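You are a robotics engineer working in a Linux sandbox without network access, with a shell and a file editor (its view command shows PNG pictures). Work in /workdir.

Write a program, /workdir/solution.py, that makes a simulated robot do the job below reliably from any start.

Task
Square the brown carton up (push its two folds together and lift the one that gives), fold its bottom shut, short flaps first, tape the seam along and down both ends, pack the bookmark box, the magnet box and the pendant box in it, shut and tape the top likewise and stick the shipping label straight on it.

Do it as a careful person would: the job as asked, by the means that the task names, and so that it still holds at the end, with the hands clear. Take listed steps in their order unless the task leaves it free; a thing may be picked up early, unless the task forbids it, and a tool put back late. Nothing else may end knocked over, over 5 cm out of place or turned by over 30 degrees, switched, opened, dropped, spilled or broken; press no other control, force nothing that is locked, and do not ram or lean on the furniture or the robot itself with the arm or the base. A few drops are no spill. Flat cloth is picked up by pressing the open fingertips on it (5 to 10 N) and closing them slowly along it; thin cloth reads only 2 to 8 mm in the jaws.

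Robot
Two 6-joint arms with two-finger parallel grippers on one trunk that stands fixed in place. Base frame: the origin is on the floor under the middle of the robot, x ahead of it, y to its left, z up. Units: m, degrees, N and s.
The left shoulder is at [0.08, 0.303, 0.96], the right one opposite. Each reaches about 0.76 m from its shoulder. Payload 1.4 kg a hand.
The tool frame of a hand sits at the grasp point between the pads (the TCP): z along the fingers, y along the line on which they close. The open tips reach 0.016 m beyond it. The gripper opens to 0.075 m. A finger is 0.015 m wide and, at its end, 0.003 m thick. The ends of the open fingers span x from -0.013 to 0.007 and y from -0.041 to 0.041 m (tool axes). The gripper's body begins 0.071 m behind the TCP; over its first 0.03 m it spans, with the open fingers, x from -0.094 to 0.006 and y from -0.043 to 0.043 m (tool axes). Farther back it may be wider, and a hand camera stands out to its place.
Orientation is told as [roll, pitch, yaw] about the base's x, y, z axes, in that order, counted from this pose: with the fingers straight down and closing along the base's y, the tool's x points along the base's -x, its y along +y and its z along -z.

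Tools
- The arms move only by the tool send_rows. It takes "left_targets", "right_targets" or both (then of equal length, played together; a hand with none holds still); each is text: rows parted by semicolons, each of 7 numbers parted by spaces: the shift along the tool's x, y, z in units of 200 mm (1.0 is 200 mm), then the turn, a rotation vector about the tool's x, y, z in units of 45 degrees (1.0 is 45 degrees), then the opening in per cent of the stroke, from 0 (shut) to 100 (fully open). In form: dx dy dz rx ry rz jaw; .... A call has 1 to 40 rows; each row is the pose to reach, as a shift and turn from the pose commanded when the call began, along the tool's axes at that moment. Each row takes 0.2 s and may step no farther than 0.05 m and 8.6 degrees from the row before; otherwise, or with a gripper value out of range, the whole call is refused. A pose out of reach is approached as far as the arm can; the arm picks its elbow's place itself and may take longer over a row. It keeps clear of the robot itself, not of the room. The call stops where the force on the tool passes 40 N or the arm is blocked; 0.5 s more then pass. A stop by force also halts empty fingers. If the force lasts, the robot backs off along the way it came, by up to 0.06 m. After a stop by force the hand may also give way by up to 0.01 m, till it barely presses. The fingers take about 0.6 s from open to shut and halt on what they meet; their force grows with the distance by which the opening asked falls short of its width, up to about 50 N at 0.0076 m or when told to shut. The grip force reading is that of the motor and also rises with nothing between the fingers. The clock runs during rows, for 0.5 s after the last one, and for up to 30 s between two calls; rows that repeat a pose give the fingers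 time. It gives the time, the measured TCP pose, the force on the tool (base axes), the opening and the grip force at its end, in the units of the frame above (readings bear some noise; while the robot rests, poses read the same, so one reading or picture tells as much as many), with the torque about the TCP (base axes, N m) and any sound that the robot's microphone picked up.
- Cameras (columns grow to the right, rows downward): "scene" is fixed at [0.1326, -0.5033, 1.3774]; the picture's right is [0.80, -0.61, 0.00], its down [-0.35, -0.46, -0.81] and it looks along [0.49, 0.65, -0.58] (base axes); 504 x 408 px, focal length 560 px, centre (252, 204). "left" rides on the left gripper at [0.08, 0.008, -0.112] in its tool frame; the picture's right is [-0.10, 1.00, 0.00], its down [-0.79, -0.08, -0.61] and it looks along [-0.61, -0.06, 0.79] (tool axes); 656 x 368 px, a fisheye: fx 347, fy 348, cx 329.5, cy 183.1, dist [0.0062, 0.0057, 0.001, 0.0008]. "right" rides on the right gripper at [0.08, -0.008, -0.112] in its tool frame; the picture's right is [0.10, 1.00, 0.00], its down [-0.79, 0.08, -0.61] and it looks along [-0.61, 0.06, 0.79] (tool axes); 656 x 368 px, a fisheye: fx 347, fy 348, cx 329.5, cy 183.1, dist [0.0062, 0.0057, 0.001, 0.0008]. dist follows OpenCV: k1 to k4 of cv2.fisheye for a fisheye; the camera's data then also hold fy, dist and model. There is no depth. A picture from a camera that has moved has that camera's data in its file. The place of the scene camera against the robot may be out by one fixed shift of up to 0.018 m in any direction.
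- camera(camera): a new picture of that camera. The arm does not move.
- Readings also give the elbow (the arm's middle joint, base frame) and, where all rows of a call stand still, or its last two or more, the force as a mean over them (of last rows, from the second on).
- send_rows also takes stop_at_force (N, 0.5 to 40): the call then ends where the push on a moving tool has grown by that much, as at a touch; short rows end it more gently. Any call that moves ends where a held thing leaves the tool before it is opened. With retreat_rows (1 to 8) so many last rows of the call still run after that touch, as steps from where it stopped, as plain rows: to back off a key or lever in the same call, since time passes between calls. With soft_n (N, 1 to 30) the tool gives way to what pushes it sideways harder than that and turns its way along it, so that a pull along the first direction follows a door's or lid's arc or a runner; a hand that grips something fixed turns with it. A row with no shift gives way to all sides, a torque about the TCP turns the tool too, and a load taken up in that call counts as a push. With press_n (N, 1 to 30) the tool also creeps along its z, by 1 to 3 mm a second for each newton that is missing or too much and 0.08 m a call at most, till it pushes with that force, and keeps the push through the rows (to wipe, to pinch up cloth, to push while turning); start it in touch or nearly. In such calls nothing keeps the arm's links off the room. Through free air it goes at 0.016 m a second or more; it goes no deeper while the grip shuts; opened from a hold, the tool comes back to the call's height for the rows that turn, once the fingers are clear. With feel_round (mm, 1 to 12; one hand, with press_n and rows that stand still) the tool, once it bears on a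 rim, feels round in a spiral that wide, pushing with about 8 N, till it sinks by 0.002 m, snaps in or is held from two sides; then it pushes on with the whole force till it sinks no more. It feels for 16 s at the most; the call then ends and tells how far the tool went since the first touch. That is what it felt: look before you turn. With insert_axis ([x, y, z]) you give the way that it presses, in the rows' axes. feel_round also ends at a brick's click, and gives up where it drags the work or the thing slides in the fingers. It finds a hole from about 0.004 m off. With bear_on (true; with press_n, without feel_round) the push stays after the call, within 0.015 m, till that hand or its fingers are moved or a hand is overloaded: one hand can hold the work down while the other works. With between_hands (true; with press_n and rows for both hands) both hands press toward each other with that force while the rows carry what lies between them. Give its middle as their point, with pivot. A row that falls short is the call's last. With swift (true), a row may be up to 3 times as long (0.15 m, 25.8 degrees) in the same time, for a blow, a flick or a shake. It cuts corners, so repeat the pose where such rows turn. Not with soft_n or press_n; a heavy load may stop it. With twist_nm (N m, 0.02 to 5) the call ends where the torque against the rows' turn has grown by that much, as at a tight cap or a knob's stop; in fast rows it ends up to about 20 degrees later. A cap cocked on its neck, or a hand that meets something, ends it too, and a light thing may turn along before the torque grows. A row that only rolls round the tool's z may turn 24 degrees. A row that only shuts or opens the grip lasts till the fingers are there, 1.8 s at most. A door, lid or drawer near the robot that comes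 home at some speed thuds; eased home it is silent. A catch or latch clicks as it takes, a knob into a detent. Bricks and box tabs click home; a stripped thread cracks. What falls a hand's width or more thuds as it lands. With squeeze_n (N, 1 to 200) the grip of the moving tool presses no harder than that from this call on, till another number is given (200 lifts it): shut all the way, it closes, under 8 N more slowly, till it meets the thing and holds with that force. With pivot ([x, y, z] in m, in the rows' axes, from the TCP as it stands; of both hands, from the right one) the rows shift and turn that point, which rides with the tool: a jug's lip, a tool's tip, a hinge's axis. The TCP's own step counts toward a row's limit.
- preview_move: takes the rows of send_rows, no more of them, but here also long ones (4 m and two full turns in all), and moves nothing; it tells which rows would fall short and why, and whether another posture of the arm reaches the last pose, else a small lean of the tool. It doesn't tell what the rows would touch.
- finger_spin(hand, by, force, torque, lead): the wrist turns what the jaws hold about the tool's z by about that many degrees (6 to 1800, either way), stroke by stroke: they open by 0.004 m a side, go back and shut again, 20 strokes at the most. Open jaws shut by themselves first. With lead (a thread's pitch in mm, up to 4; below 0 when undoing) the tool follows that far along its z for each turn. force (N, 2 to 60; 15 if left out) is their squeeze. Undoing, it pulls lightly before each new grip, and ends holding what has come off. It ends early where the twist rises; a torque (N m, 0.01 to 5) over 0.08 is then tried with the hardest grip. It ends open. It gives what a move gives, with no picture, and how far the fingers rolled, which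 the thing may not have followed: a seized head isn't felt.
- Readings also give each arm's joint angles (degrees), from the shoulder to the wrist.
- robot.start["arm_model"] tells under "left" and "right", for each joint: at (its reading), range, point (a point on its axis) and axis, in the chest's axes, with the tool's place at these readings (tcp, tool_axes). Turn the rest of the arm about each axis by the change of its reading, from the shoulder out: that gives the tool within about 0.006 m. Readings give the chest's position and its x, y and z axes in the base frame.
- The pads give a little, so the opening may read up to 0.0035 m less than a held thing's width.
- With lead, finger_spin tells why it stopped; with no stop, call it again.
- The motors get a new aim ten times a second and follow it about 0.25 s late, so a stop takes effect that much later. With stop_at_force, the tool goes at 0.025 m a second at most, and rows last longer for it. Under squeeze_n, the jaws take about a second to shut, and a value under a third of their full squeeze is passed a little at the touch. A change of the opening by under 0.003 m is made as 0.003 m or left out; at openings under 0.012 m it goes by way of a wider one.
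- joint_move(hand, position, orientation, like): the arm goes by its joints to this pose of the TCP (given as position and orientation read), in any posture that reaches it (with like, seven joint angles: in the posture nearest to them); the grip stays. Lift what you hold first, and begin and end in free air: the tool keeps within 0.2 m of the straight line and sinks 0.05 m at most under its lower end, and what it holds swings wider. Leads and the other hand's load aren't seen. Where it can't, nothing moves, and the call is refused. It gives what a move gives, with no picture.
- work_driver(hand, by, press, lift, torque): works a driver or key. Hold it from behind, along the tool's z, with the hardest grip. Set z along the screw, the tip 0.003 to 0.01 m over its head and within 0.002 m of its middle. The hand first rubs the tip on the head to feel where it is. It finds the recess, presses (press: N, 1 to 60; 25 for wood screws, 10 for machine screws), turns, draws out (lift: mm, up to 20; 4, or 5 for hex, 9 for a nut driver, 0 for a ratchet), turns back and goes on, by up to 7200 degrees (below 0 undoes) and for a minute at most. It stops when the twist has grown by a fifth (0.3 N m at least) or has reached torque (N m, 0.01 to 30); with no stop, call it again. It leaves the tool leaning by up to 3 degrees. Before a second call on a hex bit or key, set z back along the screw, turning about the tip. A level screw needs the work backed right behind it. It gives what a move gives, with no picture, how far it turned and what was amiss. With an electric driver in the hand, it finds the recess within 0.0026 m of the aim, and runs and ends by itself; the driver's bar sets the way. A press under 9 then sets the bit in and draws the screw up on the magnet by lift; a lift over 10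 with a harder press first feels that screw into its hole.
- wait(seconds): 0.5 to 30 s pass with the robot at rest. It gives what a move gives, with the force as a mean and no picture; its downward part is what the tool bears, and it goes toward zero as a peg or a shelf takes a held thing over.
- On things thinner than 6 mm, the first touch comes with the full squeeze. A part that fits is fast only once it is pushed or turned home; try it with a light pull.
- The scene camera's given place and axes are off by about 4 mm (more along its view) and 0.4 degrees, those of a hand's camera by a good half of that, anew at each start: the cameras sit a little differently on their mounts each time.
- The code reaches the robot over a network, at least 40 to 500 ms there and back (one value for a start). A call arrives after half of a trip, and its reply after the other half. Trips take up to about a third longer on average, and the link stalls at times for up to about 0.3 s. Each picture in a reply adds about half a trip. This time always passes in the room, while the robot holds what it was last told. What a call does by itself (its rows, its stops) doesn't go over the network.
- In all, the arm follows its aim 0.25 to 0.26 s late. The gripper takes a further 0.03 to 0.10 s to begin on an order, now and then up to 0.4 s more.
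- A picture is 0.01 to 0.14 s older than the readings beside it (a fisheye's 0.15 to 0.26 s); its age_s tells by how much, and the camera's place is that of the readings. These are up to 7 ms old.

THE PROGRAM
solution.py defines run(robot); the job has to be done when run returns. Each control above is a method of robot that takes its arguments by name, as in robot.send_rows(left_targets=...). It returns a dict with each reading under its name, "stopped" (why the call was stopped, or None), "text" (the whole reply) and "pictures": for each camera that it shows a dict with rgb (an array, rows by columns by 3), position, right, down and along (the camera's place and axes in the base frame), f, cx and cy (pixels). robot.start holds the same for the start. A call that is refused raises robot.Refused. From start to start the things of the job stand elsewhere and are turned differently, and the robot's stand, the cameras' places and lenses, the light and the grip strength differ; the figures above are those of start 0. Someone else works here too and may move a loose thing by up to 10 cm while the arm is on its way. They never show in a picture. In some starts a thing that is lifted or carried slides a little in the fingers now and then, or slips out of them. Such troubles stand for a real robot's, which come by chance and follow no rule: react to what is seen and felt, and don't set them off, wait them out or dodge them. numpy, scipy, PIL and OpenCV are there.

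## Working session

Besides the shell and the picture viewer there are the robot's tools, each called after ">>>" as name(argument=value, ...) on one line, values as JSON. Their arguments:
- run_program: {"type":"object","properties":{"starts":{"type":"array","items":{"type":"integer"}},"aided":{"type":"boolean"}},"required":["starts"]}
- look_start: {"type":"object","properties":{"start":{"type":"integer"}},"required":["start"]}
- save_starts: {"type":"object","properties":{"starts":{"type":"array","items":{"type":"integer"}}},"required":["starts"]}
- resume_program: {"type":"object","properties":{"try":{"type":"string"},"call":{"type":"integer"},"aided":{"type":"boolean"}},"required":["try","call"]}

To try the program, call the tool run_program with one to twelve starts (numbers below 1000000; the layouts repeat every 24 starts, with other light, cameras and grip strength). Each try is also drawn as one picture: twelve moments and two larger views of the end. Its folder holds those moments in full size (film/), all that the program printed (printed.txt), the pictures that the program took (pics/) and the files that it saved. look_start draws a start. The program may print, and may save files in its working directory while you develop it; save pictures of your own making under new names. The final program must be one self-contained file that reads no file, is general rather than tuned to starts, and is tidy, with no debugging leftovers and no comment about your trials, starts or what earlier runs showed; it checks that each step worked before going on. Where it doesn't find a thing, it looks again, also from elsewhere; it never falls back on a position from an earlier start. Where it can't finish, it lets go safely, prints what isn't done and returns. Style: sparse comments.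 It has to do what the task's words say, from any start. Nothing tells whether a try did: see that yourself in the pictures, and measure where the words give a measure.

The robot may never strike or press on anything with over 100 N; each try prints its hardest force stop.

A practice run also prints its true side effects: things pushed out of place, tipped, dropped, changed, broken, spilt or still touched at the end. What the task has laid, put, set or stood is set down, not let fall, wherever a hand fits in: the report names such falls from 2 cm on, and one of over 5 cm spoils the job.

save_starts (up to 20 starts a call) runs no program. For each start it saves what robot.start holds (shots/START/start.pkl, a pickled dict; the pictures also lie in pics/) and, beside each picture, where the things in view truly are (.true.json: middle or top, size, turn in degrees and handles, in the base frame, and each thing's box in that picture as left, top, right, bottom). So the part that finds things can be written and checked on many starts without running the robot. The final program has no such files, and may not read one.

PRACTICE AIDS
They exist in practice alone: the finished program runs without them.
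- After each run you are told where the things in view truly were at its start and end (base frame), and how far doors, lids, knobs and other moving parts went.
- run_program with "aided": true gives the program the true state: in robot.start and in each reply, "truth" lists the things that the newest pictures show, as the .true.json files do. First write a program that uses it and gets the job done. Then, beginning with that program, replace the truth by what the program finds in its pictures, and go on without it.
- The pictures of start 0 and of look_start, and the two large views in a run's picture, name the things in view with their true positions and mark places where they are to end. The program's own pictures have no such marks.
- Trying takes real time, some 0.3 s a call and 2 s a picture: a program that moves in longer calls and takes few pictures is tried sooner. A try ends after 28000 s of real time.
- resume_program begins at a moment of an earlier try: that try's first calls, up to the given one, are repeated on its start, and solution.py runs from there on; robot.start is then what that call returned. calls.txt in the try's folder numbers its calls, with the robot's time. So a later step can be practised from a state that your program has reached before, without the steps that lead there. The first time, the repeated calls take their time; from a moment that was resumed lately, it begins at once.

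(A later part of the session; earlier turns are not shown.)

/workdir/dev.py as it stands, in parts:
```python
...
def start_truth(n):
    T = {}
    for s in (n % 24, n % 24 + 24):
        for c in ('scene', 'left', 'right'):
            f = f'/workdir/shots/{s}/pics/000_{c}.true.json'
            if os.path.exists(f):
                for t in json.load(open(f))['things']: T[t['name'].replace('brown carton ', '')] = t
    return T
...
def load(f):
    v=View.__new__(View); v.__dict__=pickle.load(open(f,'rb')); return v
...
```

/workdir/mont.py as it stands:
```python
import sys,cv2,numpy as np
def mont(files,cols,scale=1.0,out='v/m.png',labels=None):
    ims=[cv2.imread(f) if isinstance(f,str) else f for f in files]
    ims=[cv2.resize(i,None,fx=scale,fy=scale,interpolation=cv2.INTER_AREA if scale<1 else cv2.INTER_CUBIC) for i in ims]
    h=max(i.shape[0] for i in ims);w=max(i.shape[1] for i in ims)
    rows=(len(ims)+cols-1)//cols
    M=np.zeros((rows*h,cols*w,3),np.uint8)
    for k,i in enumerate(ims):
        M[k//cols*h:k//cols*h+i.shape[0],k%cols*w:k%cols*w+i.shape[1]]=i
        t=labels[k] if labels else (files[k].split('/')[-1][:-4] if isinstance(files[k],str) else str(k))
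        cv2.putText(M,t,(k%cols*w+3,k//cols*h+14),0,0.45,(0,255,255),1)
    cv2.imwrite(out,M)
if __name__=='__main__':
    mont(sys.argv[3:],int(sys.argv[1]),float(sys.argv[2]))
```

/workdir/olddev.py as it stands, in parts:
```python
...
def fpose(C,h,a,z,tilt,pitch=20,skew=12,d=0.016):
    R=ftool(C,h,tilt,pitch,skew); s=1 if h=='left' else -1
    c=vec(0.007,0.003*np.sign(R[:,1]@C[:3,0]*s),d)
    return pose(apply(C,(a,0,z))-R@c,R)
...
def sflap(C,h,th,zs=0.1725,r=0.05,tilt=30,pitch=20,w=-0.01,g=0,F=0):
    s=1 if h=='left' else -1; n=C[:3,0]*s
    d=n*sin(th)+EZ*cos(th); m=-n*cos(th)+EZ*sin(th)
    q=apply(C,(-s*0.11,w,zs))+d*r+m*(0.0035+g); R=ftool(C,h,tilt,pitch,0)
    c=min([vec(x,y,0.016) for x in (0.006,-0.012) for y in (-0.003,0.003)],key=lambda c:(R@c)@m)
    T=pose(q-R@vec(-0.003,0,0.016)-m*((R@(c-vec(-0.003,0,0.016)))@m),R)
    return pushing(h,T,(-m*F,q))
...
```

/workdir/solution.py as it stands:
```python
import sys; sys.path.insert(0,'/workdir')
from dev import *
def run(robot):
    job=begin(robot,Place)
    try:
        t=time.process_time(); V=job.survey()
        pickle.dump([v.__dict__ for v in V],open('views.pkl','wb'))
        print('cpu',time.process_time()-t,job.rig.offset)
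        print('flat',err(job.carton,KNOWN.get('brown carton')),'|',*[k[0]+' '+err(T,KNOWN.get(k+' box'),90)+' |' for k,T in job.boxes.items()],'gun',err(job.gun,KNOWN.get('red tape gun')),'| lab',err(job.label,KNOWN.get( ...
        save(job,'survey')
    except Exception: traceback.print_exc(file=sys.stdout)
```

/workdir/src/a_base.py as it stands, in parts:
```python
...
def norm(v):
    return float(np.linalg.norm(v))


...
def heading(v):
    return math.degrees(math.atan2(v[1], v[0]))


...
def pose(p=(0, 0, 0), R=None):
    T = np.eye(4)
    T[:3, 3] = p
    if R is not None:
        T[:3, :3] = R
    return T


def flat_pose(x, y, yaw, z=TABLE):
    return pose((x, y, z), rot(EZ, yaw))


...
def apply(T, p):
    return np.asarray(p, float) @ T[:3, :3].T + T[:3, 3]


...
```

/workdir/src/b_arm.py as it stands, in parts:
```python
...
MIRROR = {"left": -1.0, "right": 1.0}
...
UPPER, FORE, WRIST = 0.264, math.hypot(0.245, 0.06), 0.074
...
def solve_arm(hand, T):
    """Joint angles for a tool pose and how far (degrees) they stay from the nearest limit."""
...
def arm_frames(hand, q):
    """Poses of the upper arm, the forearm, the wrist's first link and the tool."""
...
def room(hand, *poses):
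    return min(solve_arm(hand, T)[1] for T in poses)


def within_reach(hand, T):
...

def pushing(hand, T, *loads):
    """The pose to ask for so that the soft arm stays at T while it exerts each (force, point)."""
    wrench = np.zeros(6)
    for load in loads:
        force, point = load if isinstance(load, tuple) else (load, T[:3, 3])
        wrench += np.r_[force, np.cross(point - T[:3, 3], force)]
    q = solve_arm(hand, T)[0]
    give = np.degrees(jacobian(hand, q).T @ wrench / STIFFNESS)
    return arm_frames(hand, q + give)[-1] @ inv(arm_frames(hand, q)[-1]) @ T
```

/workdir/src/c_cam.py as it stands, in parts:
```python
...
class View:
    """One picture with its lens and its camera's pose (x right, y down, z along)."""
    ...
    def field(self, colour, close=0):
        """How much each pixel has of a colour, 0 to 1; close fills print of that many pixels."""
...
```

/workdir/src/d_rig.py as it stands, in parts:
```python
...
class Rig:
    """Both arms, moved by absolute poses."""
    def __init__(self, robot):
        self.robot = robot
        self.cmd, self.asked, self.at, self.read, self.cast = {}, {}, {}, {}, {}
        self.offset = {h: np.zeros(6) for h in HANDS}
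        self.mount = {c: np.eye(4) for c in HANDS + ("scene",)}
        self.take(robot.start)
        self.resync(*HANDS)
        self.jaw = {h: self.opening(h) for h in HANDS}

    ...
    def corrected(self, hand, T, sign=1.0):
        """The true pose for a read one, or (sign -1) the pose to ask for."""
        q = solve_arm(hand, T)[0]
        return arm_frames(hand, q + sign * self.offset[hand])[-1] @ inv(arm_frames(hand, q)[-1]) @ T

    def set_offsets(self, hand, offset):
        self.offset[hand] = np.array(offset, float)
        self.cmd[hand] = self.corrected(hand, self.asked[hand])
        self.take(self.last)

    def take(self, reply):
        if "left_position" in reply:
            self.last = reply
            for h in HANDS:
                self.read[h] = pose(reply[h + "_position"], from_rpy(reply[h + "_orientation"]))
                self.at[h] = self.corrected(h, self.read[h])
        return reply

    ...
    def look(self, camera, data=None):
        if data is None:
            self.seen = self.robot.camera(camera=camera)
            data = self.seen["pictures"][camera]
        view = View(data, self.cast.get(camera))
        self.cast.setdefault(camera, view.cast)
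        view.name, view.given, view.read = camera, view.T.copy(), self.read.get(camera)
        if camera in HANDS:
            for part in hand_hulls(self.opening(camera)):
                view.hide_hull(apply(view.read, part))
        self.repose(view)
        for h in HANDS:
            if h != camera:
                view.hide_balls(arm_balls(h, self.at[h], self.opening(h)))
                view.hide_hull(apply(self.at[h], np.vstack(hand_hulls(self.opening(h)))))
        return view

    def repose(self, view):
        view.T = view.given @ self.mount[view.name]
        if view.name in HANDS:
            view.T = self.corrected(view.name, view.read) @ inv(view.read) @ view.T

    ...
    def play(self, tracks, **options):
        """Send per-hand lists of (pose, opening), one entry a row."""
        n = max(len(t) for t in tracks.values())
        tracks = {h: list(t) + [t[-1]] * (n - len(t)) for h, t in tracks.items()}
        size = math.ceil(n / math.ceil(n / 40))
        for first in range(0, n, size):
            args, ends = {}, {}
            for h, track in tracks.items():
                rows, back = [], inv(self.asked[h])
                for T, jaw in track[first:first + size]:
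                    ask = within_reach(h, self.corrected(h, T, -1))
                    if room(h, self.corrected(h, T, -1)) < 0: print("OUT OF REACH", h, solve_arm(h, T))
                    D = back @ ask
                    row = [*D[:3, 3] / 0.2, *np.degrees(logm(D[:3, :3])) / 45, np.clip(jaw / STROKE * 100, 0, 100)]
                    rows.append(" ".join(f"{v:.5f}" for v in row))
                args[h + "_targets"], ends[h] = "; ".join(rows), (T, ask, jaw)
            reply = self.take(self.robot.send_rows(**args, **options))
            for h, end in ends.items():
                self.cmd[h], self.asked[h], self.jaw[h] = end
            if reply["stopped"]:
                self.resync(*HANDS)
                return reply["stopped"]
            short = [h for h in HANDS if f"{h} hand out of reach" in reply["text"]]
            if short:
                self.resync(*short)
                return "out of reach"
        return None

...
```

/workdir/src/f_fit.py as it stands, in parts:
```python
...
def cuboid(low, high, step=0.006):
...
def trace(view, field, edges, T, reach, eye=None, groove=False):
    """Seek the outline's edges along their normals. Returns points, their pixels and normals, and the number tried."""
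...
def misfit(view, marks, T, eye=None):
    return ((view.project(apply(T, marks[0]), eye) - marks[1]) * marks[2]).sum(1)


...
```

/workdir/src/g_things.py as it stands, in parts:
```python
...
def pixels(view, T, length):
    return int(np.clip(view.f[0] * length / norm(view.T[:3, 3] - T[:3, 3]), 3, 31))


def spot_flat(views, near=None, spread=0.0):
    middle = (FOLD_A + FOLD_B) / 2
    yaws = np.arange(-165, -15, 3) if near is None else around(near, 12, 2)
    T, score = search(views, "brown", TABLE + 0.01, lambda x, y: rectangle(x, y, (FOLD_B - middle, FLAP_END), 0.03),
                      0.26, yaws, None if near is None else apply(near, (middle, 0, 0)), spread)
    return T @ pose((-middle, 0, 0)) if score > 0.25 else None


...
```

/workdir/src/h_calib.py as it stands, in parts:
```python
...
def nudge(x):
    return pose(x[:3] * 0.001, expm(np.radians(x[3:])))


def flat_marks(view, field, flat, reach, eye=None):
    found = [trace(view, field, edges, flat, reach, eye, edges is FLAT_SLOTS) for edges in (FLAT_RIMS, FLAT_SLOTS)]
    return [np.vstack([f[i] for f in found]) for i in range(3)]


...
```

```bash
cd /workdir && for r in 036 040 041 043 045 050; do d=$(ls -d runs/${r}_* | head -1); echo "#### $d"; cat $d/solution.py; done; cat t7.py; cat lg.sh sh.sh
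```

```text
#### runs/036_start1
import sys; sys.path.insert(0,'/workdir')
from dev import *
def run(robot):
    rig=devrig(robot,1,('035_start1',56))
    K=kframe(KNOWN); C=level(K)
    rig.move(**{h:[sflap(C,h,0,g=0.02),sflap(C,h,0,g=0.003)] for h in HANDS},speed=0.05,hold=1)
    i=0
    for seq in ((15,30),(45,60),(75,90),None,(60,75,90,105),(120,),(135,),None):
        if seq is None:
            rig.move(**{h:[sflap(C,h,t,tilt=25) for t in range(last,30,-15)] for h in HANDS},speed=0.05,hold=1); flaps(rig); rig.wait(5); flaps(rig,f'a{i}')
        else:
            last=seq[-1]
            print([room(h,sflap(C,h,last,tilt=25)) for h in HANDS])
            rig.move(**{h:[sflap(C,h,t,tilt=25,F=1) for t in seq] for h in HANDS},speed=0.05,hold=1); st(rig,str(last)); flaps(rig,f'a{i}')
        i+=1
#### runs/040_start1
import sys; sys.path.insert(0,'/workdir')
from dev import *
def run(robot):
    rig=devrig(robot,1,('038_start1',90))
    longflaps(rig,level(kframe(KNOWN)))
#### runs/041_start1
import sys; sys.path.insert(0,'/workdir')
from dev import *
def run(robot):
    rig=devrig(robot,1,('040_start1',121))
    C=level(kframe(KNOWN)); u,v=C[:3,0],C[:3,1]; top=0.181
    rig.wait(10); flaps(rig)
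    rig.move(left=[shifted(rig.cmd['left'],EZ*0.03+v*0.015*np.sign(v[0])),shifted(rig.cmd['left'],EZ*0.08+v*0.02*np.sign(v[0])-u*0.04)],speed=0.08); flaps(rig,'a0')
    rig.move(right=[shifted(rig.cmd['right'],EZ*0.03-v*0.015*np.sign(v[0])),shifted(rig.cmd['right'],EZ*0.08-v*0.02*np.sign(v[0])+u*0.08)],speed=0.08); flaps(rig,'a1')
    rig.move(left=lhold(C,-0.07,top+0.075),jaw=0.075); flaps(rig,'a2')
    rig.move(left=lhold(C,-0.07,top+0.02),speed=0.04,hold=1); st(rig,'half',['left']); flaps(rig,'a3')
    rig.move(left=lhold(C,-0.07,top,8),speed=0.04,hold=1); st(rig,'hold',['left']); flaps(rig,'a4')
    B=[Block(shifted(C,EZ*0.09),(0.114,0.079,0.095))]
    G2=turn_gun(rig,flat_pose(0.44,-0.50,57,0.769),B)
    take_gun(rig,G2,B)
    psi=heading(-u); T=gcmd(apply(C,(0.17,0,0.13)),psi,0)
    rig.move(right=joint_line('right',solve_arm('right',rig.cmd['right'])[0],solve_arm('right',T)[0])[:-1]+[T],hold=2); gst(rig,'ready')
    flaps(rig,'a5'); csnap(rig,'right','a6'); csnap(rig,'left','a7')
#### runs/043_start1
import sys; sys.path.insert(0,'/workdir')
from dev import *
def run(robot):
    rig=devrig(robot,1,('041_start1',140))
    C=level(kframe(KNOWN)); u,v=C[:3,0],C[:3,1]; top=0.181; psi=heading(-u)
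    B=[Block(shifted(C,EZ*0.09),(0.114,0.079,0.095))]
    for i in range(3):
        g=KNOWN['red tape gun']; take_gun(rig,flat_pose(*g['centre'][:2],g['yaw'],0.769),B); st(rig,'lifted')
        if rig.opening('right')>0.015: break
    T=gcmd(apply(C,(0.17,0,0.13)),psi,0)
    rig.move(right=joint_line('right',solve_arm('right',rig.cmd['right'])[0],solve_arm('right',T)[0])[:-1]+[T],hold=2); gst(rig,'ready')
    rig.move(left=lhold(C,-0.07,top,13),speed=0.04,hold=1); st(rig,'hold',['left']); flaps(rig)
    P=lambda a,z:apply(C,(a,0,z))
    def step(tag,poses,name,cams=('scene',)):
        rig.move(right=poses,speed=0.04,hold=2); gst(rig,tag); print('    ',apply(inv(C),apply(rig.at['right']@inv(HREV),ROLLER)).round(3),rig.force('left'))
        for i,c in enumerate(cams): flaps(rig,f'a{name}{i}',(c,))
    step('wall',[gcmd(P(0.1255,top-0.055),psi,0,-u*5)],1,('scene','left'))
    step('up',[gcmd(P(0.1255,top-0.0),psi,0,-u*5)],2,('scene','left'))
    step('corner',[gcmd(P(0.1135+0.012*cos(t),top+0.012*sin(t)),psi,0,-(u*cos(t)+EZ*sin(t))*(5+t/20)) for t in (30,60,90)]+[gcmd(P(0.09,top+0.012),psi,0,-EZ*10)],3,('scene','left'))
    step('top',[gcmd(P(0.02,top+0.012),psi,0,-EZ*10)],4,('scene','left'))
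#### runs/045_start1
import sys; sys.path.insert(0,'/workdir')
from dev import *
def run(robot):
    rig=devrig(robot,1,('044_start1',169))
    C=level(kframe(KNOWN)); u,v=C[:3,0],C[:3,1]; top=0.181; psi=heading(-u)
    B=[Block(shifted(C,EZ*0.09),(0.114,0.079,0.092))]
    P=lambda a,z:apply(C,(a,0,z))
    def step(tag,poses,name=None,cams=('scene',),**k):
        rig.move(right=poses,speed=0.04,turn=20,hold=2,**k); gst(rig,tag); print('    ',apply(inv(C),apply(rig.at['right']@inv(HREV),ROLLER)).round(3),rig.force('left'),end='')
        for i,c in enumerate(cams): flaps(rig,name and f'a{name}{i}',(c,))
    step('lean',[gcmd(P(-0.10,top+0.01),psi,72,-EZ*5)])
    B+=gunblocks(rig.at['right'])
    go(rig,'left',ltop(C,0.01,-0.045,top+0.03),B,jaw=0)
    rig.move(left=[ltop(C,0.01,-0.045,top),ltop(C,0.01,-0.045,top,10)],speed=0.04,hold=1); st(rig,'hold'); flaps(rig,'a0')
    step('corner',[gcmd(P(-0.1135-0.01*cos(t),top-0.003+0.01*sin(t)),psi,72,(u*cos(t)-EZ*sin(t))*5) for t in (90,60,30,0)],left=ltop(C,0.01,-0.045,top,10,-2))
    step('wall',[gcmd(P(-0.1235,top-0.025),psi,72,u*5-EZ*1)])
    step('down',[gcmd(P(-0.1235,top-0.055),psi,72,u*5-EZ*1)],1)
    step('off',[gcmd(P(-0.15,top-0.055),psi,72)])
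    step('off',[gcmd(P(-0.20,top-0.055),psi,72)],2)
    rig.move(left=[ltop(C,0.01,-0.045,top),ltop(C,0.01,-0.045,top+0.04)],speed=0.06)
    go(rig,'left',arm_frames('left',vec(-10,25,100,30,15,-100))[-1],B+gunblocks(rig.at['right']))
    flaps(rig,'a3',('left',))
    step('off',[gcmd(P(-0.22,top+0.03),psi,40)],4,('left','scene'))
#### runs/050_start1
import sys; sys.path.insert(0,'/workdir')
from dev import *
def run(robot):
    rig=devrig(robot,1,('048_start1',211))
    rig.resync('left'); C=level(kframe(KNOWN)); u,v=C[:3,0],C[:3,1]
    B=[Block(shifted(C,EZ*0.09),(0.114,0.079,0.092))]
    l=KNOWN['shipping label']; d=vec(cos(l['yaw']+90),sin(l['yaw']+90),0); e=vec(*l['centre'])-d*0.057; s=np.cross(EZ,d)
    Tl=lambda b,p=30,z=0:pose(e-d*b+EZ*z,aim(d*cos(p)-EZ*sin(p),s))
    print(solve_arm('left',Tl(0)),solve_arm('left',Tl(0.05,z=0.02)))
    go(rig,'left',Tl(0.045,z=0.015),B,jaw=0.025); lsnap(rig,1,('left',))
    rig.move(left=[Tl(0.03,z=0.003),Tl(-0.002,z=0.002)],speed=0.04,hold=2); st(rig,'at',['left']); lsnap(rig,2,('left',))
    rig.grip('left',0); st(rig,'grip',['left']); lsnap(rig,3,('left',))
    rig.move(left=Tl(0.03,z=0.012),speed=0.03,hold=2); st(rig,'pull',['left']); lsnap(rig,4,('left',))
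    rig.move(left=Tl(0.06,z=0.06),speed=0.04,hold=2); st(rig,'pull',['left']); lsnap(rig,5,('left',))
    rig.move(left=Tl(0.06,z=0.16),speed=0.06,hold=2); st(rig,'up',['left']); lsnap(rig,6,('left',))
from dev import *
import itertools
from multiprocessing import Pool
BENCH=Block(pose((-0.1,0,0.45)),(0.25,0.6,0.45))
def best_hold(C,top):
    u,v=C[:3,0],C[:3,1]; psi=heading(-u); P=lambda a,z:apply(C,(a,0,z))
    RB={}
    for lean in (48,56,64,72,80,90):
        S=[gunpose(P(a,top+z),psi,lean)@HREV for a,z in ((-0.10,0.012),(-0.1255,0),(-0.1255,-0.055))]
        rr=room('right',*S,gunpose(P(0.14,top-0.055),psi,0)@HREV,gunpose(P(0.11,top+0.01),psi,0)@HREV)
        B=np.vstack([rballs(T) for T in S])
        if rr>6 and (BENCH.distance(B[:,:3])-B[:,3]).min()>0.005: RB[lean]=(B,rr)
    if not RB: return (-99,)
    K=Block(shifted(C,EZ*top/2),(0.114,0.079,top/2)); rng=np.random.default_rng(0)
    lo,hi=vec(-0.095,-0.06,-90,10,-180),vec(0.08,0.06,120,85,180)
    def f(x):
        a,b,az,el,roll=x; d=u*cos(az)-v*sin(az); R=aim(d*cos(el)-EZ*sin(el),-d)@rot(EZ,roll); T=tip(apply(C,(a,b,top)),R); r=room('left',T)
        if r<10: return (-200+r,)
        B=arm_balls('left',T,0); c=(K.distance(B[:,:3])-B[:,3]).min()
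        if c<0.004: return (-100+c*1000,)
        return max((round(apart(B,Q)*1000,1),lean,round(rr),round(r)) for lean,(Q,rr) in RB.items())
    X=[lo+(hi-lo)*rng.random(5) for _ in range(300)]; S=sorted([(f(x),tuple(x)) for x in X],reverse=True)[:3]; out=[]
    for s,x in S:
        x=np.array(x)
        for i in range(70):
            y=np.clip(x+(hi-lo)*rng.normal(0,0.08 if i<40 else 0.03,5),lo,hi); t=f(y)
            if t>s: s,x=t,y
        out.append(s+tuple(float(z) for z in np.round(x*(100,100,1,1,1))))
    return max(out)
def job(a):
    x,y,yaw=a
    return a,[best_hold(flat_pose(x,y,yaw),top) for top in (0.181,0.108)]

XS,YS,WS=(0.38,0.42,0.46,0.50),(-0.28,-0.22,-0.16,-0.10,-0.04,0.02),(-112,-102,-92,-84,-76,-66,-56,-45,-34)
with Pool(2) as p: R=dict(p.map(job,list(itertools.product(XS,YS,WS))))
for x in XS:
    print('x',x,'yaw',WS)
    for y in YS: print('  %5.2f'%y,' '.join('%4.0f/%-4.0f'%(R[x,y,w][0][0],R[x,y,w][1][0]) for w in WS))
#!/bin/bash
cd /workdir; N=$(ls -d runs/* | tail -1 | cut -d_ -f1); for R in ${1:+runs/}${1:-$N}_*; do echo "--- $R"; grep -v "${X:-@@@}" $R/log.txt | tail -${T:-200} | cut -c1-${W:-220}; done
#!/bin/bash
cd /workdir; R=$(ls -d runs/* | tail -1); cut -c1-${W:-230} $R/log.txt; rm -f v/m.png; ls $R/a[0-9]*.png >/dev/null 2>&1 && python3 mont.py ${1:-3} ${2:-0.66} $(ls $R/a[0-9]*.png | sort -V); true
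```

View /workdir/start0/pics/000_scene.png

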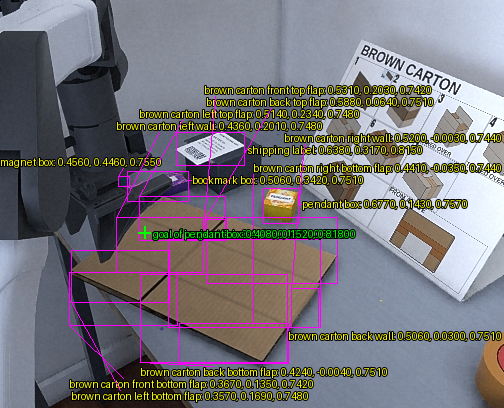

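```bash
cd /workdir && python3 - <<'EOF'
import re
p='src/b_arm.py'; s=open(p).read()
s=s.replace('''def pushing(''','''def levers(hand, q):
    """The lever (m) of the hand's weight about each joint."""
    upper, fore, wrist, T = arm_frames(hand, q)
    knuckle = apply(wrist, (0, 0, -WRIST))
    axes = vec(EZ, upper[:3, 1], fore[:3, 1], wrist[:3, 1], -MIRROR[hand] * wrist[:3, 0], MIRROR[hand] * T[:3, 2])
    arms = apply(T, (-0.035, 0, -0.11)) - vec(knuckle, upper[:3, 3], fore[:3, 3], wrist[:3, 3], knuckle, knuckle)
    return axes[:, 1] * arms[:, 0] - axes[:, 0] * arms[:, 1]


def pushing(''')
open(p,'w').write(s)
EOF
cat > t16.py <<'EOF'
# calibration model study: marks from truth-registered views, then BA variants
from dev import *
from multiprocessing import Pool
def loadviews(run):
    V=[]
    for d in pickle.load(open(f'runs/{run}/views.pkl','rb')):
        v=View.__new__(View); v.__dict__=d; V.append(v)
    return V
def things(n,C):
    T=start_truth(n); L={'flat':C}
    for k in BOXES: t=T[k+' box']; L[k]=flat_pose(*t['centre'][:2],t['yaw'])
    L['gun']=flat_pose(*{1:(0.442,-0.443,-9),9:(0.583,-0.516,2)}[n])
    return L
def shape(k,v,P):
    if k=='gun': return v.field('red',3),GUN_EDGES
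    c,size=BOXES[k]; return v.field(c,pixels(v,P,0.016)),cuboid(size*(-.5,-.5,0),size*(.5,.5,1),0.006)
def marks(v,L):
    x=np.zeros(6); F={k:shape(k,v,P) for k,P in L.items() if k!='flat'}; w=v.field('warm')
    for reach in (16,8,4,3):
        eye=v.T@nudge(x); M={k:trace(v,*F[k],L[k],reach,eye) for k in F}; M['flat']=flat_marks(v,w,L['flat'],reach,eye)
        s=least_squares(lambda x:np.concatenate([misfit(v,m,L[k],v.T@nudge(x)) for k,m in M.items()]+[x/(20,20,20,3,3,3)]),x,loss='cauchy',f_scale=max(0.7,reach/5)); x=s.x
    eye=v.T@nudge(x); out={}
    for k,m in M.items():
        g=np.abs(misfit(v,m,L[k],eye))<1.5
        if g.sum()>8: out[k]=[a[g] for a in m[:3]]
    return out,eye
def prep(a):
    run,n,C,C0=a; V=loadviews(run); L=things(n,C); D=[]
    for v in V:
        if v.name=='scene': continue
        v.T=C@inv(C0)@v.T
        m,eye=marks(v,L); v.rgb=v.smooth=v.hue=v.saturation=v.light=v.hidden=None
        D.append((v.__dict__,m,eye)); print(run,v.name,{k:len(x[0]) for k,x in m.items()})
    return L,D
if __name__=='__main__':
    J=[]
    for run,n,C in (('052_start1',1,flat_pose(0.359,-0.075,-83)),('052_start9',9,flat_pose(0.532,-0.168,-94))):
        J.append((run,n,C,pickle.load(open(f'runs/{run}/state_survey.pkl','rb'))[1]['carton']))
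    with Pool(2) as p: pickle.dump(p.map(prep,J),open('marks.pkl','wb'))
EOF
python3 t16.py | sort | cut -c1-150; python3 -c "
import pickle
for r in ('052_start1','052_start9'): print(pickle.load(open(f'runs/{r}/state_survey.pkl','rb'))[3].get('brown carton'))"
```

```text
052_start1 left {'bookmark': 24, 'magnet': 52, 'gun': 53, 'flat': 141}
052_start1 left {'gun': 26, 'flat': 97}
052_start1 left {'gun': 39, 'flat': 104}
052_start1 left {'magnet': 27, 'gun': 71, 'flat': 136}
052_start1 left {'magnet': 33, 'pendant': 30, 'flat': 103}
052_start1 left {'magnet': 35, 'gun': 72, 'flat': 178}
052_start1 left {'magnet': 53, 'gun': 67, 'flat': 175}
052_start1 left {'pendant': 20, 'flat': 107}
052_start1 left {'pendant': 24, 'flat': 143}
052_start1 left {'pendant': 9, 'gun': 34, 'flat': 139}
052_start1 right {'bookmark': 30, 'magnet': 47, 'pendant': 29, 'flat': 130}
052_start1 right {'bookmark': 42, 'magnet': 52, 'pendant': 28, 'flat': 119}
052_start1 right {'bookmark': 44, 'magnet': 39, 'pendant': 11, 'gun': 10, 'flat': 99}
052_start1 right {'bookmark': 69, 'magnet': 45, 'pendant': 28, 'flat': 128}
052_start1 right {'magnet': 40, 'gun': 68, 'flat': 170}
052_start1 right {'magnet': 52, 'pendant': 33, 'gun': 18, 'flat': 108}
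052_start1 right {'pendant': 19, 'flat': 94}
052_start1 right {'pendant': 21, 'flat': 163}
052_start1 right {'pendant': 30, 'flat': 91}
052_start1 right {'pendant': 38, 'flat': 92}
052_start9 left {'bookmark': 20, 'magnet': 21, 'gun': 53, 'flat': 142}
052_start9 left {'bookmark': 59, 'magnet': 42, 'pendant': 30, 'gun': 29, 'flat': 133}
052_start9 left {'gun': 36, 'flat': 99}
052_start9 left {'gun': 38, 'flat': 127}
052_start9 left {'gun': 49, 'flat': 134}
052_start9 left {'magnet': 26, 'gun': 19, 'flat': 108}
052_start9 right {'bookmark': 27, 'pendant': 32, 'flat': 144}
052_start9 right {'bookmark': 69, 'magnet': 41, 'gun': 33, 'flat': 131}
052_start9 right {'bookmark': 70, 'magnet': 54, 'pendant': 25, 'gun': 43, 'flat': 151}
052_start9 right {'pendant': 34, 'flat': 110}
052_start9 right {'pendant': 34, 'flat': 155}
052_start9 right {'pendant': 36, 'flat': 120}
052_start9 right {'pendant': 36, 'flat': 90}
052_start9 right {'pendant': 38, 'gun': 41, 'flat': 134}
052_start9 right {'pendant': 39, 'flat': 120}
052_start9 right {'pendant': 41, 'flat': 124}
{'name': 'brown carton', 'centre': [0.359, -0.075, 0.742], 'size': [0.22, 0.101, 0.004], 'yaw': -83.0, 'tilt': 0, 'foot_top_z': [0.74, 0.743]}
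{'name': 'brown carton', 'centre': [0.532, -0.168, 0.742], 'size': [0.22, 0.101, 0.004], 'yaw': -94.0, 'tilt': 0, 'foot_top_z': [0.74, 0.743]}
```

```bash
cd /workdir && cat > t17.py <<'EOF'
from dev import *
from multiprocessing import Pool
import sys
DATA=pickle.load(open(sys.argv[1] if len(sys.argv)>1 else 'marks.pkl','rb'))
QM=vec(0,20,90,45,90,0)
MODELS={'off':((1,3,3,4,3,3),0,0),'flex':((1,3,3,4,3,3),(0,3,3,10,10,10),0),'flexT':((1,2,2,3,3,3),(0,2,2,10,10,10),0),'flexL':((2,4,4,5,4,4),(0,6,6,20,20,20),0),'gain':((1,3,3,4,3,3),0,0.5),'both':((1,3,3,4,3,3),(0,3,3,10,10,10),0.4)}
def job(a):
    i,name=a; L,D=DATA[i]; so,sf,sg=[np.ones(6)*x for x in MODELS[name]]; K=list(L); V=[]
    for d,m,eye in D:
        v=View.__new__(View); v.__dict__=d; q=solve_arm(v.name,v.read)[0]
        V.append((v,m,q,levers(v.name,q),inv(arm_frames(v.name,q)[-1])@v.given))
    n=48+3*len(K)
    def eye(x,v,q,l,A):
        p=x[24*(v.name=='right'):]
        return arm_frames(v.name,q+p[:6]*so+p[6:12]*sf*(l-vec(0,.35,.25,0.05,0,0))+p[12:18]*sg*(q-QM)/60)[-1]@A@nudge(p[18:24]*(2,2,2,.25,.25,.25))
    def Ls(x): return {k:L[k]@flat_pose(x[48+3*j]*0.05,x[49+3*j]*0.05,x[50+3*j]*10,0) for j,k in enumerate(K)}
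    def f(x):
        P=Ls(x); e=[]
        for v,m,q,l,A in V:
            E=eye(x,v,q,l,A); e+=[misfit(v,a,P[k],E) for k,a in m.items()]
        return np.r_[np.concatenate(e)*0.2,x]
    x=least_squares(f,np.zeros(n),max_nfev=10).x; s=least_squares(f,x,loss='soft_l1',f_scale=0.5,max_nfev=10); x=s.x; P=Ls(x); E=[]
    for v,m,q,l,A in V:
        T=eye(x,v,q,l,A); y=least_squares(lambda y:np.concatenate([misfit(v,a,P[k],T@nudge(y)) for k,a in m.items()]+[y/(10,10,10,2,2,2)]),np.zeros(6)).x
        E.append(np.r_[((T@nudge(y)@inv(A))[:3,3]-(T@inv(A))[:3,3])*1000,norm(y[3:])])
    o=f'{i} {name:6s} rms {np.sqrt(np.mean(s.fun[:-n]**2))*5:.2f} tcp {np.sqrt(np.mean(np.array(E)**2,0)).round(1)} '+' '.join(f'{k[0]}{((P[k]-L[k])[:2,3]*1000).round().astype(int)}' for k in K)
    for p in (x[:24],x[24:48]): o+=f'\n        off {(p[:6]*so).round(1)} flex {(p[6:12]*sf).round(0)[1:]} mount {p[18:24].round(1)}'
    return o
with Pool(2) as p: print('\n'.join(p.map(job,[(i,m) for i in range(len(DATA)) for m in MODELS])))
EOF
time python3 t17.py
```

```text
0 off    rms 1.07 tcp [3.9 1.7 1.7 1. ] f[-7  5] b[-11   8] m[-8  5] p[-7  7] g[-1  7]
        off [ 0.9  0.3 -0.1  1.2  3.5 -2.2] flex [ 0.  0.  0. -0.  0.] mount [ 0.7  2.   1.5 -0.8 -0.8 -0.7]
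        off [ 0.8  0.9 -0.6  0.3 -0.3 -3. ] flex [ 0. -0. -0.  0.  0.] mount [-0.3  1.3 -1.3 -0.8  0.   0.1]
0 flex   rms 0.86 tcp [2.9 1.7 1.7 0.8] f[-3  8] b[-9 11] m[-5  8] p[-3 11] g[ 4 11]
        off [ 0.4  0.1 -0.2  1.6  3.5 -2.4] flex [ 2. -2.  6.  5. -4.] mount [ 0.7  1.8  1.7 -0.4 -0.6 -0.6]
        off [ 1.   0.8 -1.7  1.5 -0.3 -3. ] flex [-1. -2.  9. -0. -3.] mount [-0.3  0.1  0.7 -0.6  0.   0.1]
0 flexT  rms 0.87 tcp [2.9 1.7 1.7 0.8] f[-3  8] b[-9 11] m[-6  8] p[-3 11] g[ 4 11]
        off [ 0.4  0.1 -0.2  1.6  3.5 -2.4] flex [ 2. -1.  6.  4. -5.] mount [ 0.7  1.8  1.7 -0.4 -0.6 -0.6]
        off [ 1.   0.7 -1.6  1.4 -0.3 -3. ] flex [-1. -2.  8. -0. -3.] mount [-0.3  0.2  0.6 -0.6  0.1  0.1]
0 flexL  rms 0.86 tcp [2.9 1.7 1.8 0.8] f[-3  8] b[-9 11] m[-5  8] p[-3 11] g[ 4 11]
        off [ 0.4  0.  -0.2  1.6  3.5 -2.4] flex [  2.  -2.   7.   5. -14.] mount [ 0.7  1.8  1.9 -0.2 -0.6 -0.6]
        off [ 1.   0.8 -1.8  1.5 -0.3 -3. ] flex [-1. -2.  9. -1. -8.] mount [-0.2  0.1  0.8 -0.6  0.   0.1]
0 gain   rms 0.89 tcp [3.3 1.7 1.7 0.9] f[-3  6] b[-8  8] m[-5  6] p[-3  8] g[3 9]
        off [ 0.9  1.  -0.8  1.3  3.5 -2.3] flex [ 0. -0. -0.  0.  0.] mount [ 0.3  2.3  0.8 -0.9 -0.2 -0.2]
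        off [ 0.9  0.9 -1.2  0.8 -0.3 -3. ] flex [-0. -0.  0. -0. -0.] mount [-0.4  0.5 -0.2 -0.9  0.1  0.1]
0 both   rms 0.83 tcp [2.9 1.6 1.6 0.8] f[-2  5] b[-6  7] m[-3  5] p[-2  7] g[3 8]
        off [ 1.   0.8 -1.2  1.7  3.5 -2.4] flex [ 2.  1.  4.  1. -3.] mount [ 0.3  2.1  1.4 -0.4 -0.1 -0.1]
        off [ 0.6  0.7 -1.4  1.3 -0.3 -3. ] flex [ 0. -2.  8.  3. -3.] mount [-0.3  0.3  0.4 -0.7  0.   0.1]
1 off    rms 0.92 tcp [2.2 1.3 2.4 0.7] f[-20  -9] b[-13 -10] m[-14  -7] p[-19 -13] g[-24  -8]
        off [ 1.   1.1 -0.8  1.7 -1.1 -0.4] flex [-0.  0.  0. -0. -0.] mount [ 0.   1.3 -2.8 -0.9 -0.5 -0.3]
        off [-1.3  0.8 -0.3  5.3 -0.  -1.7] flex [-0.  0.  0.  0. -0.] mount [ 1.4 -0.4 -1.5  0.1 -0.6 -1.7]
1 flex   rms 0.83 tcp [1.4 1.3 2.3 0.6] f[-16  -7] b[-10  -7] m[-11  -5] p[-16 -10] g[-19  -6]
        off [ 0.7  0.2 -0.1  1.5 -1.  -0.6] flex [ 2. -0. -1.  7.  1.] mount [-0.   1.3 -1.8  0.1 -0.3 -0.2]
        off [-1.   0.9 -1.   5.8  0.1 -1.8] flex [ 0. -0.  7.  0. -0.] mount [ 1.1 -1.2 -0.2  0.2 -0.4 -1. ]
1 flexT  rms 0.83 tcp [1.4 1.3 2.3 0.6] f[-16  -7] b[-10  -7] m[-12  -5] p[-16 -10] g[-19  -6]
        off [ 0.7  0.2 -0.1  1.5 -1.  -0.6] flex [ 2. -0. -1.  7.  1.] mount [-0.   1.3 -1.8  0.  -0.3 -0.2]
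        off [-1.   0.8 -1.   5.7  0.1 -1.8] flex [ 0. -0.  6.  1. -0.] mount [ 1.1 -1.2 -0.2  0.2 -0.4 -1. ]
1 flexL  rms 0.83 tcp [1.3 1.3 2.3 0.6] f[-16  -7] b[-10  -8] m[-11  -6] p[-16 -11] g[-20  -6]
        off [ 0.8  0.1 -0.2  1.6 -1.  -0.6] flex [ 3. -0. -1.  8.  4.] mount [-0.   1.2 -1.6  0.2 -0.3 -0.2]
        off [-1.1  0.8 -1.   5.8  0.1 -1.8] flex [ 0. -0.  7.  1. -1.] mount [ 1.1 -1.2 -0.2  0.2 -0.5 -0.9]
1 gain   rms 0.85 tcp [1.6 1.4 2.3 0.6] f[-18  -7] b[-11  -8] m[-12  -6] p[-17 -11] g[-21  -6]
        off [ 0.8  0.5 -0.3  1.6 -1.  -0.5] flex [ 0. -0.  0. -0. -0.] mount [-0.1  1.4 -2.4 -0.6 -0.2 -0.1]
        off [-1.1  0.6 -0.2  5.2  0.1 -1.7] flex [ 0. -0. -0. -0. -0.] mount [ 1.1 -0.8 -0.6  0.3 -0.4 -0.8]
1 both   rms 0.77 tcp [1.1 1.2 2.1 0.5] f[-17  -9] b[-10  -9] m[-12  -7] p[-17 -13] g[-22  -8]
        off [ 0.9 -0.1 -0.   1.5 -0.9 -0.5] flex [ 5. -0. -1.  2.  1.] mount [-0.2  1.5 -1.9 -0.1 -0.1 -0. ]
        off [-1.2  0.3 -0.2  5.5  0.1 -1.8] flex [ 0. -2.  9.  2.  1.] mount [ 1.1 -1.5  0.   0.  -0.4 -0.9]
real	0m31.875s
user	0m58.191s
sys	0m0.391s
```

```bash
cd /workdir && python3 - <<'EOF'
import pickle,numpy as np
for s in (0,1,9,33,5):
    d=pickle.load(open(f'shots/{s}/start.pkl','rb'))
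    print(s,d['chest position'],np.round(d['chest axes'],3).tolist(),d['arm_model']['right']['joints'][0] if 'joints' in d['arm_model']['right'] else str(d['arm_model']['right'])[:200], np.round(d['pictures']['scene']['position'],3))
EOF
cat > t18.py <<'EOF'
from dev import *
for s in range(24):
    T=start_truth(s); c=T.get('brown carton'); g=T.get('red tape gun'); l=T.get('shipping label')
    f=lambda t:'   --   --  --' if t is None else '%5.0f%5.0f%5.0f'%(t['centre'][0]*1000,t['centre'][1]*1000,t['yaw'])
    print('%2d'%s,'|'.join(f(T.get(k)) for k in ('brown carton','red tape gun','shipping label','bookmark box','magnet box','pendant box')))
EOF
python3 t18.py
```

```text
0 [-0.0001, -0.0001, 0.9601] [[1.0, -0.0, 0.0], [0.0, 1.0, 0.0], [0.0, 0.0, 1.0]] {'at': [52.62, 34.15, 0.0, 65.53, 80.02, 89.53, 52.41], 'range': [[-148.0, 173.0], [-88.0, 118.0], [0.0, 0.0], [2.0, 175.0], [-88.0, 88.0], [2.0, 178.0], [-118.0, 118.0]], 'point': [[0.06, -0.3, -0.04 [ 0.133 -0.503  1.377]
1 [0.0002, -0.0001, 0.96] [[1.0, -0.0, 0.0], [0.0, 1.0, 0.0], [0.0, 0.0, 1.0]] {'at': [33.38, 19.94, 0.0, 86.55, 73.3, 89.8, 33.12], 'range': [[-148.0, 173.0], [-88.0, 118.0], [0.0, 0.0], [2.0, 175.0], [-88.0, 88.0], [2.0, 178.0], [-118.0, 118.0]], 'point': [[0.06, -0.3, -0.0409 [ 0.139 -0.685  1.406]
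9 [0.0, -0.0, 0.9598] [[1.0, -0.0, 0.0], [0.0, 1.0, 0.0], [0.0, 0.0, 1.0]] {'at': [9.67, 19.42, 0.0, 87.26, 72.96, 89.62, 9.47], 'range': [[-148.0, 173.0], [-88.0, 118.0], [0.0, 0.0], [2.0, 175.0], [-88.0, 88.0], [2.0, 178.0], [-118.0, 118.0]], 'point': [[0.06, -0.3, -0.0409 [-0.079 -1.192  1.904]
33 [0.0, 0.0002, 0.9601] [[1.0, -0.0, 0.0], [0.0, 1.0, 0.0], [0.0, 0.0, 1.0]] {'at': [27.86, 10.43, 0.0, 87.57, 81.63, 89.62, 27.73], 'range': [[-148.0, 173.0], [-88.0, 118.0], [0.0, 0.0], [2.0, 175.0], [-88.0, 88.0], [2.0, 178.0], [-118.0, 118.0]], 'point': [[0.06, -0.3, -0.04 [ 0.32  -0.717  1.452]
5 [0.0, -0.0, 0.9601] [[1.0, -0.0, 0.0], [0.0, 1.0, 0.0], [0.0, 0.0, 1.0]] {'at': [36.08, 24.71, 0.0, 79.85, 75.26, 90.22, 35.85], 'range': [[-148.0, 173.0], [-88.0, 118.0], [0.0, 0.0], [2.0, 175.0], [-88.0, 88.0], [2.0, 178.0], [-118.0, 118.0]], 'point': [[0.06, -0.3, -0.04 [ 0.283 -0.474  1.507]
 0   449  169  -68|   --   --  --|  638  317  -88|  506  342   -5|  456  446  106|  677  143  -54
 1   359  -75  -83|   --   --  --|  540  128 -110|  398  344   74|  403  149 -177|  579  -71   59
 2   387  -99  -88|   --   --  --|  649  108 -101|  514  237  109|  372  143   20|  520   79  164
 3   396  -34  -89|   --   --  --|  563   77  -55|  454  222   93|  348  168   49|  577 -185   68
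 4    --   --  --|   --   --  --|  649  190  -75|  491  227    0|  386  135 -134|  547  106   30
 5    --   --  --|   --   --  --|  643  242  -87|  465  306  -47|  335  264  115|  671  118  124
 6   463   -2  -78|  580 -464    4|  728  212  -67|  568  233  -91|  447  265   39|  676  -68   87
 7   463  -38  -65|   --   --  --|  593  274  -87|  497  217  -86|  415  173  -87|  624   85  -85
 8   376 -109  -71|   --   --  --|  641   85  -63|  515  172 -111|  349  135   18|  585 -110 -163
 9    --   --  --|  583 -516    2|  685  110  -90|  528  163   90|  430   71  -69|  714 -157  -85
10   495 -102  -81|   --   --  --|  540  227 -113|  375  253  161|  380   98   -7|  673  -86 -177
11   435  -55  -90|  483 -466    2|  585  160  -90|  450  175  -93|  344  240    9|  613 -103   92
12   435   -5  -90|   --   --  --|  585  210  -90|  373  164   -6|  326  285   40|  451  324 -140
13   418 -168  -98|   --   --  --|  595  138  -93|  469   26    7|  397  139   37|  674  -15 -102
14   395  -93  -96|  462 -475   10|  558   91 -113|  389  255 -167|  371   95  -91|  568 -226   36
15   369  -98  -69|   --   --  --|  525  185  -85|  422  183  -93|  280  183  173|  547    6   54
16    --   --  --|   --   --  --|  657  132 -103|  525  204   79|  408  182   73|  696 -126 -119
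17    --   --  --|   --   --  --|  611   96  -97|  521  255  140|  355  126   80|  461  125   95
18   446  -99  -74|   --   --  --|  591  194  -93|  443  173  104|  319  195  -89|  604   66  -29
19   435   -5  -90|   --   --  --|  585  210  -90|  498  222   97|  325  236  -41|  606  106   83
20    --   --  --|   --   --  --|  635  210  -90|  432  315   77|  400  180   -6|  544  267  -76
21    --   --  --|   --   --  --|  534  174  -78|  429  165  -74|  310  154  -19|  591 -165  159
22   375 -382 -135|  119 -707  -43|  633 -336 -135|  544 -112  131|  453 -155   74|  489 -544 -113
23   471 -139  -85|   --   --  --|  681  124 -113|  508  138  102|  399  131  -82|  640  -86  145
```

```bash
cd /workdir && cat > t17.py <<'EOF'
from dev import *
from multiprocessing import Pool
import sys
DATA=pickle.load(open(sys.argv[1] if len(sys.argv)>1 else 'marks.pkl','rb'))
so,sf=vec(1,2,2,3,3,3),vec(0,2,2,10,10,10)
C=flat_pose(0.43,-0.09,-87)
from olddev import fpose,sflap
def job(a):
    i,name=a; L,D=DATA[i]; K=list(L); V=[]
    for d,m,eye in D:
        v=View.__new__(View); v.__dict__=d; q=solve_arm(v.name,v.read)[0]
        V.append((v,m,q,levers(v.name,q),inv(arm_frames(v.name,q)[-1])@v.given))
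    n=36+3*len(K)
    def tool(x,h,q,l):
        p=x[18*(h=='right'):]
        return arm_frames(h,q+p[:6]*so+p[6:12]*sf*(l-vec(0,.35,.25,0.05,0,0)))[-1]
    def eye(x,v,q,l,A): return tool(x,v.name,q,l)@A@nudge(x[18*(v.name=='right'):][12:18]*(2,2,2,.25,.25,.25))
    k=0.02 if name=='truth' else 1
    def Ls(x): return {key:L[key]@flat_pose(x[36+3*j]*0.05*k,x[37+3*j]*0.05*k,x[38+3*j]*10*k**.5,0) for j,key in enumerate(K)}
    def f(x):
        P=Ls(x); e=[]
        for v,m,q,l,A in V:
            E=eye(x,v,q,l,A); e+=[misfit(v,a,P[k],E) for k,a in m.items() if k=='flat' or name!='flat']
        return np.r_[np.concatenate(e)*0.2,x]
    x=least_squares(f,np.zeros(n),max_nfev=10).x; s=least_squares(f,x,loss='soft_l1',f_scale=0.5,max_nfev=10); x=s.x; P=Ls(x)
    W=P['flat']@inv(L['flat']); o=f'{i} {name:6s} rms {np.sqrt(np.mean(s.fun[:-n]**2))*5:.2f} flat {((P["flat"]-L["flat"])[:2,3]*1000).round()} {heading(W[:3,0]):.1f}'
    for h,T in [(h,T) for h in HANDS for T in (fpose(C,h,-0.12 if h=='left' else 0.276,0,30),sflap(C,h,45))]+[('right',pose((0.45,-0.47,0.77),DOWN)),('left',pose((0.42,0.2,0.76),DOWN))]:
        q=solve_arm(h,T)[0]; o+=f' {h[0]}{(((inv(W)@tool(x,h,q,levers(h,q)))[:3,3]-T[:3,3])*1000).round().astype(int)}'
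    return o
with Pool(2) as p: print('\n'.join(p.map(job,[(i,m) for i in range(len(DATA)) for m in ('flat','all','truth')])))
EOF
time python3 t17.py
```

```text
0 flat   rms 0.78 flat [-4.  8.] 1.3 l[ 5  0 -6] l[ 6  0 -6] r[ 2 -5  0] r[ 1 -4  2] r[ 1 -5  0] l[7 0 1]
0 all    rms 0.87 flat [-3.  8.] 1.2 l[ 5  0 -7] l[ 6 -1 -6] r[ 2 -6  0] r[ 2 -4  3] r[ 1 -6  1] l[6 1 0]
0 truth  rms 0.96 flat [-3.  3.] 0.6 l[ 4  2 -7] l[ 5  1 -3] r[ 1 -4 -2] r[ 2 -3  0] r[ 1 -4 -1] l[6 3 0]
1 flat   rms 0.74 flat [-16.  -6.] -0.6 l[ 6  0 -5] l[ 7  0 -5] r[ 1  5 -3] r[ 1 -4 -4] r[-1  5  2] l[ 7 -1 -2]
1 all    rms 0.83 flat [-16.  -7.] -0.7 l[ 4  2 -3] l[ 5  2 -3] r[ 1  5 -2] r[ 1 -4 -4] r[-1  5  2] l[4 0 0]
1 truth  rms 0.96 flat [-6.  0.] -0.1 l[ 3  2 -2] l[ 3  2 -1] r[-1  1 -1] r[-3 -4  1] r[-4  0  4] l[2 1 1]
real	0m13.906s
user	0m22.868s
sys	0m0.200s
```

```bash
cd /workdir
python3 - <<'EOF'
p='src/d_rig.py'; s=open(p).read()
s=s.replace('''        self.offset = {h: np.zeros(6) for h in HANDS}
''','''        self.offset = {h: np.zeros((2, 6)) for h in HANDS}
''')
s=s.replace('''        q = solve_arm(hand, T)[0]
        return arm_frames(hand, q + sign * self.offset[hand])[-1] @ inv(arm_frames(hand, q)[-1]) @ T

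    def set_offsets(self, hand, offset):
        self.offset[hand] = np.array(offset, float)
        self.cmd[hand] = self.corrected(hand, self.asked[hand])
        self.take(self.last)
''','''        q = solve_arm(hand, T)[0]
        fixed, sag = self.offset[hand]
        return arm_frames(hand, q + sign * (fixed + sag * levers(hand, q)))[-1] @ inv(arm_frames(hand, q)[-1]) @ T

    def recount(self):
        self.cmd = {h: self.corrected(h, self.asked[h]) for h in HANDS}
        self.take(self.last)
''')
s=s.replace('''            self.seen = self.robot.camera(camera=camera)
            data = self.seen["pictures"][camera]
''','''            data = self.robot.camera(camera=camera)["pictures"][camera]
''')
s=s.replace('''                    ask = within_reach(h, self.corrected(h, T, -1))
                    if room(h, self.corrected(h, T, -1)) < 0: print("OUT OF REACH", h, solve_arm(h, T))
''','''                    ask = self.corrected(h, T, -1)
                    if room(h, ask) < 0: print("OUT OF REACH", h, solve_arm(h, ask))  # DEBUG
                    ask = within_reach(h, ask)
''')
open(p,'w').write(s)
p='src/b_arm.py'; s=open(p).read()
s=s.replace('''    """The lever (m) of the hand's weight about each joint."""''','''    """The lever (m) of the hand's weight about each joint, counted from a middle posture."""''')
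s=s.replace('''    return axes[:, 1] * arms[:, 0] - axes[:, 0] * arms[:, 1]''','''    return axes[:, 1] * arms[:, 0] - axes[:, 0] * arms[:, 1] - (0, 0.35, 0.25, 0.05, 0, 0)''')
open(p,'w').write(s)
p='src/h_calib.py'; s=open(p).read()
i=s.index('def flat_marks')
s=s[:i]+'''def flat_marks(view, flat, reach, eye=None):
    field = view.field("warm")
    found = [trace(view, field, edges, flat, reach, eye, edges is FLAT_SLOTS) for edges in (FLAT_RIMS, FLAT_SLOTS)]
    return [np.vstack([f[i] for f in found]) for i in range(3)]


def match_flat(view, flat, first, reaches):
    """The carton's edges in a picture whose camera is not quite at the pose first."""
    x = np.zeros(6)
    for reach in reaches:
        marks = flat_marks(view, flat, reach, first @ nudge(x))
        fit = least_squares(lambda x: np.r_[misfit(view, marks, flat, first @ nudge(x)), x[:3] / 30, x[3:] / 10],
                            x, loss="cauchy", f_scale=max(0.7, reach / 6), max_nfev=25)
        x = fit.x
    good = np.abs(fit.fun[:-6]) < 1.2
    return [m[good] for m in marks] if good.sum() >= 60 else None


def adjust(rig, views, flat):
    """Fit the joints' offsets and sag, the cameras' seats and the carton's pose to all pictures."""
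    seat = vec(2, 2, 2, 0.25, 0.25, 0.25)
    prior = np.r_[[1, 2, 2, 3, 3, 3, 0, 2, 2, 10, 10, 10] * 2, seat, seat, seat * (6, 6, 6, 2, 2, 2), 50, 50, 10]

    def adopt(x, views):
        x = x * prior
        rig.offset.update(left=x[:12].reshape(2, 6), right=x[12:24].reshape(2, 6))
        rig.mount.update(left=nudge(x[24:30]), right=nudge(x[30:36]), scene=nudge(x[36:42]))
        for view in views:
            rig.repose(view)
        return flat @ flat_pose(x[42] * 0.001, x[43] * 0.001, x[44], 0)

    def errors(x):
        T = adopt(x, [view for view, _ in pairs])
        return [misfit(view, marks, T) for view, marks in pairs]

    x, T = np.zeros(len(prior)), flat
    for first in (True, False, False):
        pairs = []
        for view in views:
            rough = spot_flat([view], T, 0.07) if first else T
            marks = None if rough is None else match_flat(view, T, T @ inv(rough) @ view.T, (20, 12, 6, 3)[2 - 2 * first:])
            pairs += [] if marks is None else [(view, marks)]
        for loss, scale in (("soft_l1", 1.5), ("cauchy", 0.5))[1 - first:]:
            x = least_squares(lambda x: np.r_[np.concatenate([[]] + errors(x)) * 0.2, x], x, loss=loss, f_scale=scale, max_nfev=12).x
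        fitting = [view.name for (view, _), e in zip(pairs, errors(x)) if np.sqrt(np.mean(e ** 2)) < 2.5]
        print("  calib", [round(float(np.sqrt(np.mean(e ** 2))), 1) for e in errors(x)])  # DEBUG
        T = adopt(x, views)
    rig.recount()
    return T, min(fitting.count(h) for h in HANDS) >= 5
'''
open(p,'w').write(s)
EOF
cat > t19.py <<'EOF'
from dev import *
from t16 import loadviews
from multiprocessing import Pool
def job(a):
    run,C=a; V=loadviews(run); rig=Rig.__new__(Rig); rig.offset={h:np.zeros((2,6)) for h in HANDS}; rig.mount={c:np.eye(4) for c in HANDS+('scene',)}; rig.recount=lambda:0
    for v in V: rig.repose(v)
    t=time.time(); T,ok=adjust(rig,V,spot_flat(V[-1:]+V[:2])); print(run,ok,(T-C)[:2,3]*1000,heading(T[:3,0]),rig.offset,time.time()-t)
with Pool(2) as p: p.map(job,[('052_start1',flat_pose(0.359,-0.075,-83)),('052_start9',flat_pose(0.532,-0.168,-94))])
EOF
python3 t19.py
```

```text
  calib [0.7, 0.7, 0.8, 0.7, 0.8, 0.6, 0.6, 1.0, 0.6, 0.9, 1.6, 0.9, 0.7, 0.7, 0.6, 0.4, 0.4]
  calib [0.7, 0.6, 0.8, 0.7, 0.8, 0.6, 0.6, 1.2, 0.7, 0.6, 1.7, 0.9, 0.5, 0.7, 0.5, 0.4, 0.4]
  calib [0.7, 0.6, 0.7, 0.7, 0.8, 0.6, 0.6, 1.2, 0.7, 0.7, 1.7, 0.9, 0.5, 0.7, 0.5, 0.4, 0.4]
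052_start9 True [-17.464  -2.164] -93.95167215039798 {'left': array([[ 0.551, -0.665,  1.199,  0.832, -0.847, -0.413],
       [ 0.   ,  3.473,  0.025, -1.008,  3.251,  1.469]]), 'right': array([[-0.411,  0.995, -1.242,  5.961,  0.094, -2.17 ],
       [-0.   ,  0.167, -0.445,  7.094,  0.47 , -1.259]])} 18.840107440948486
```

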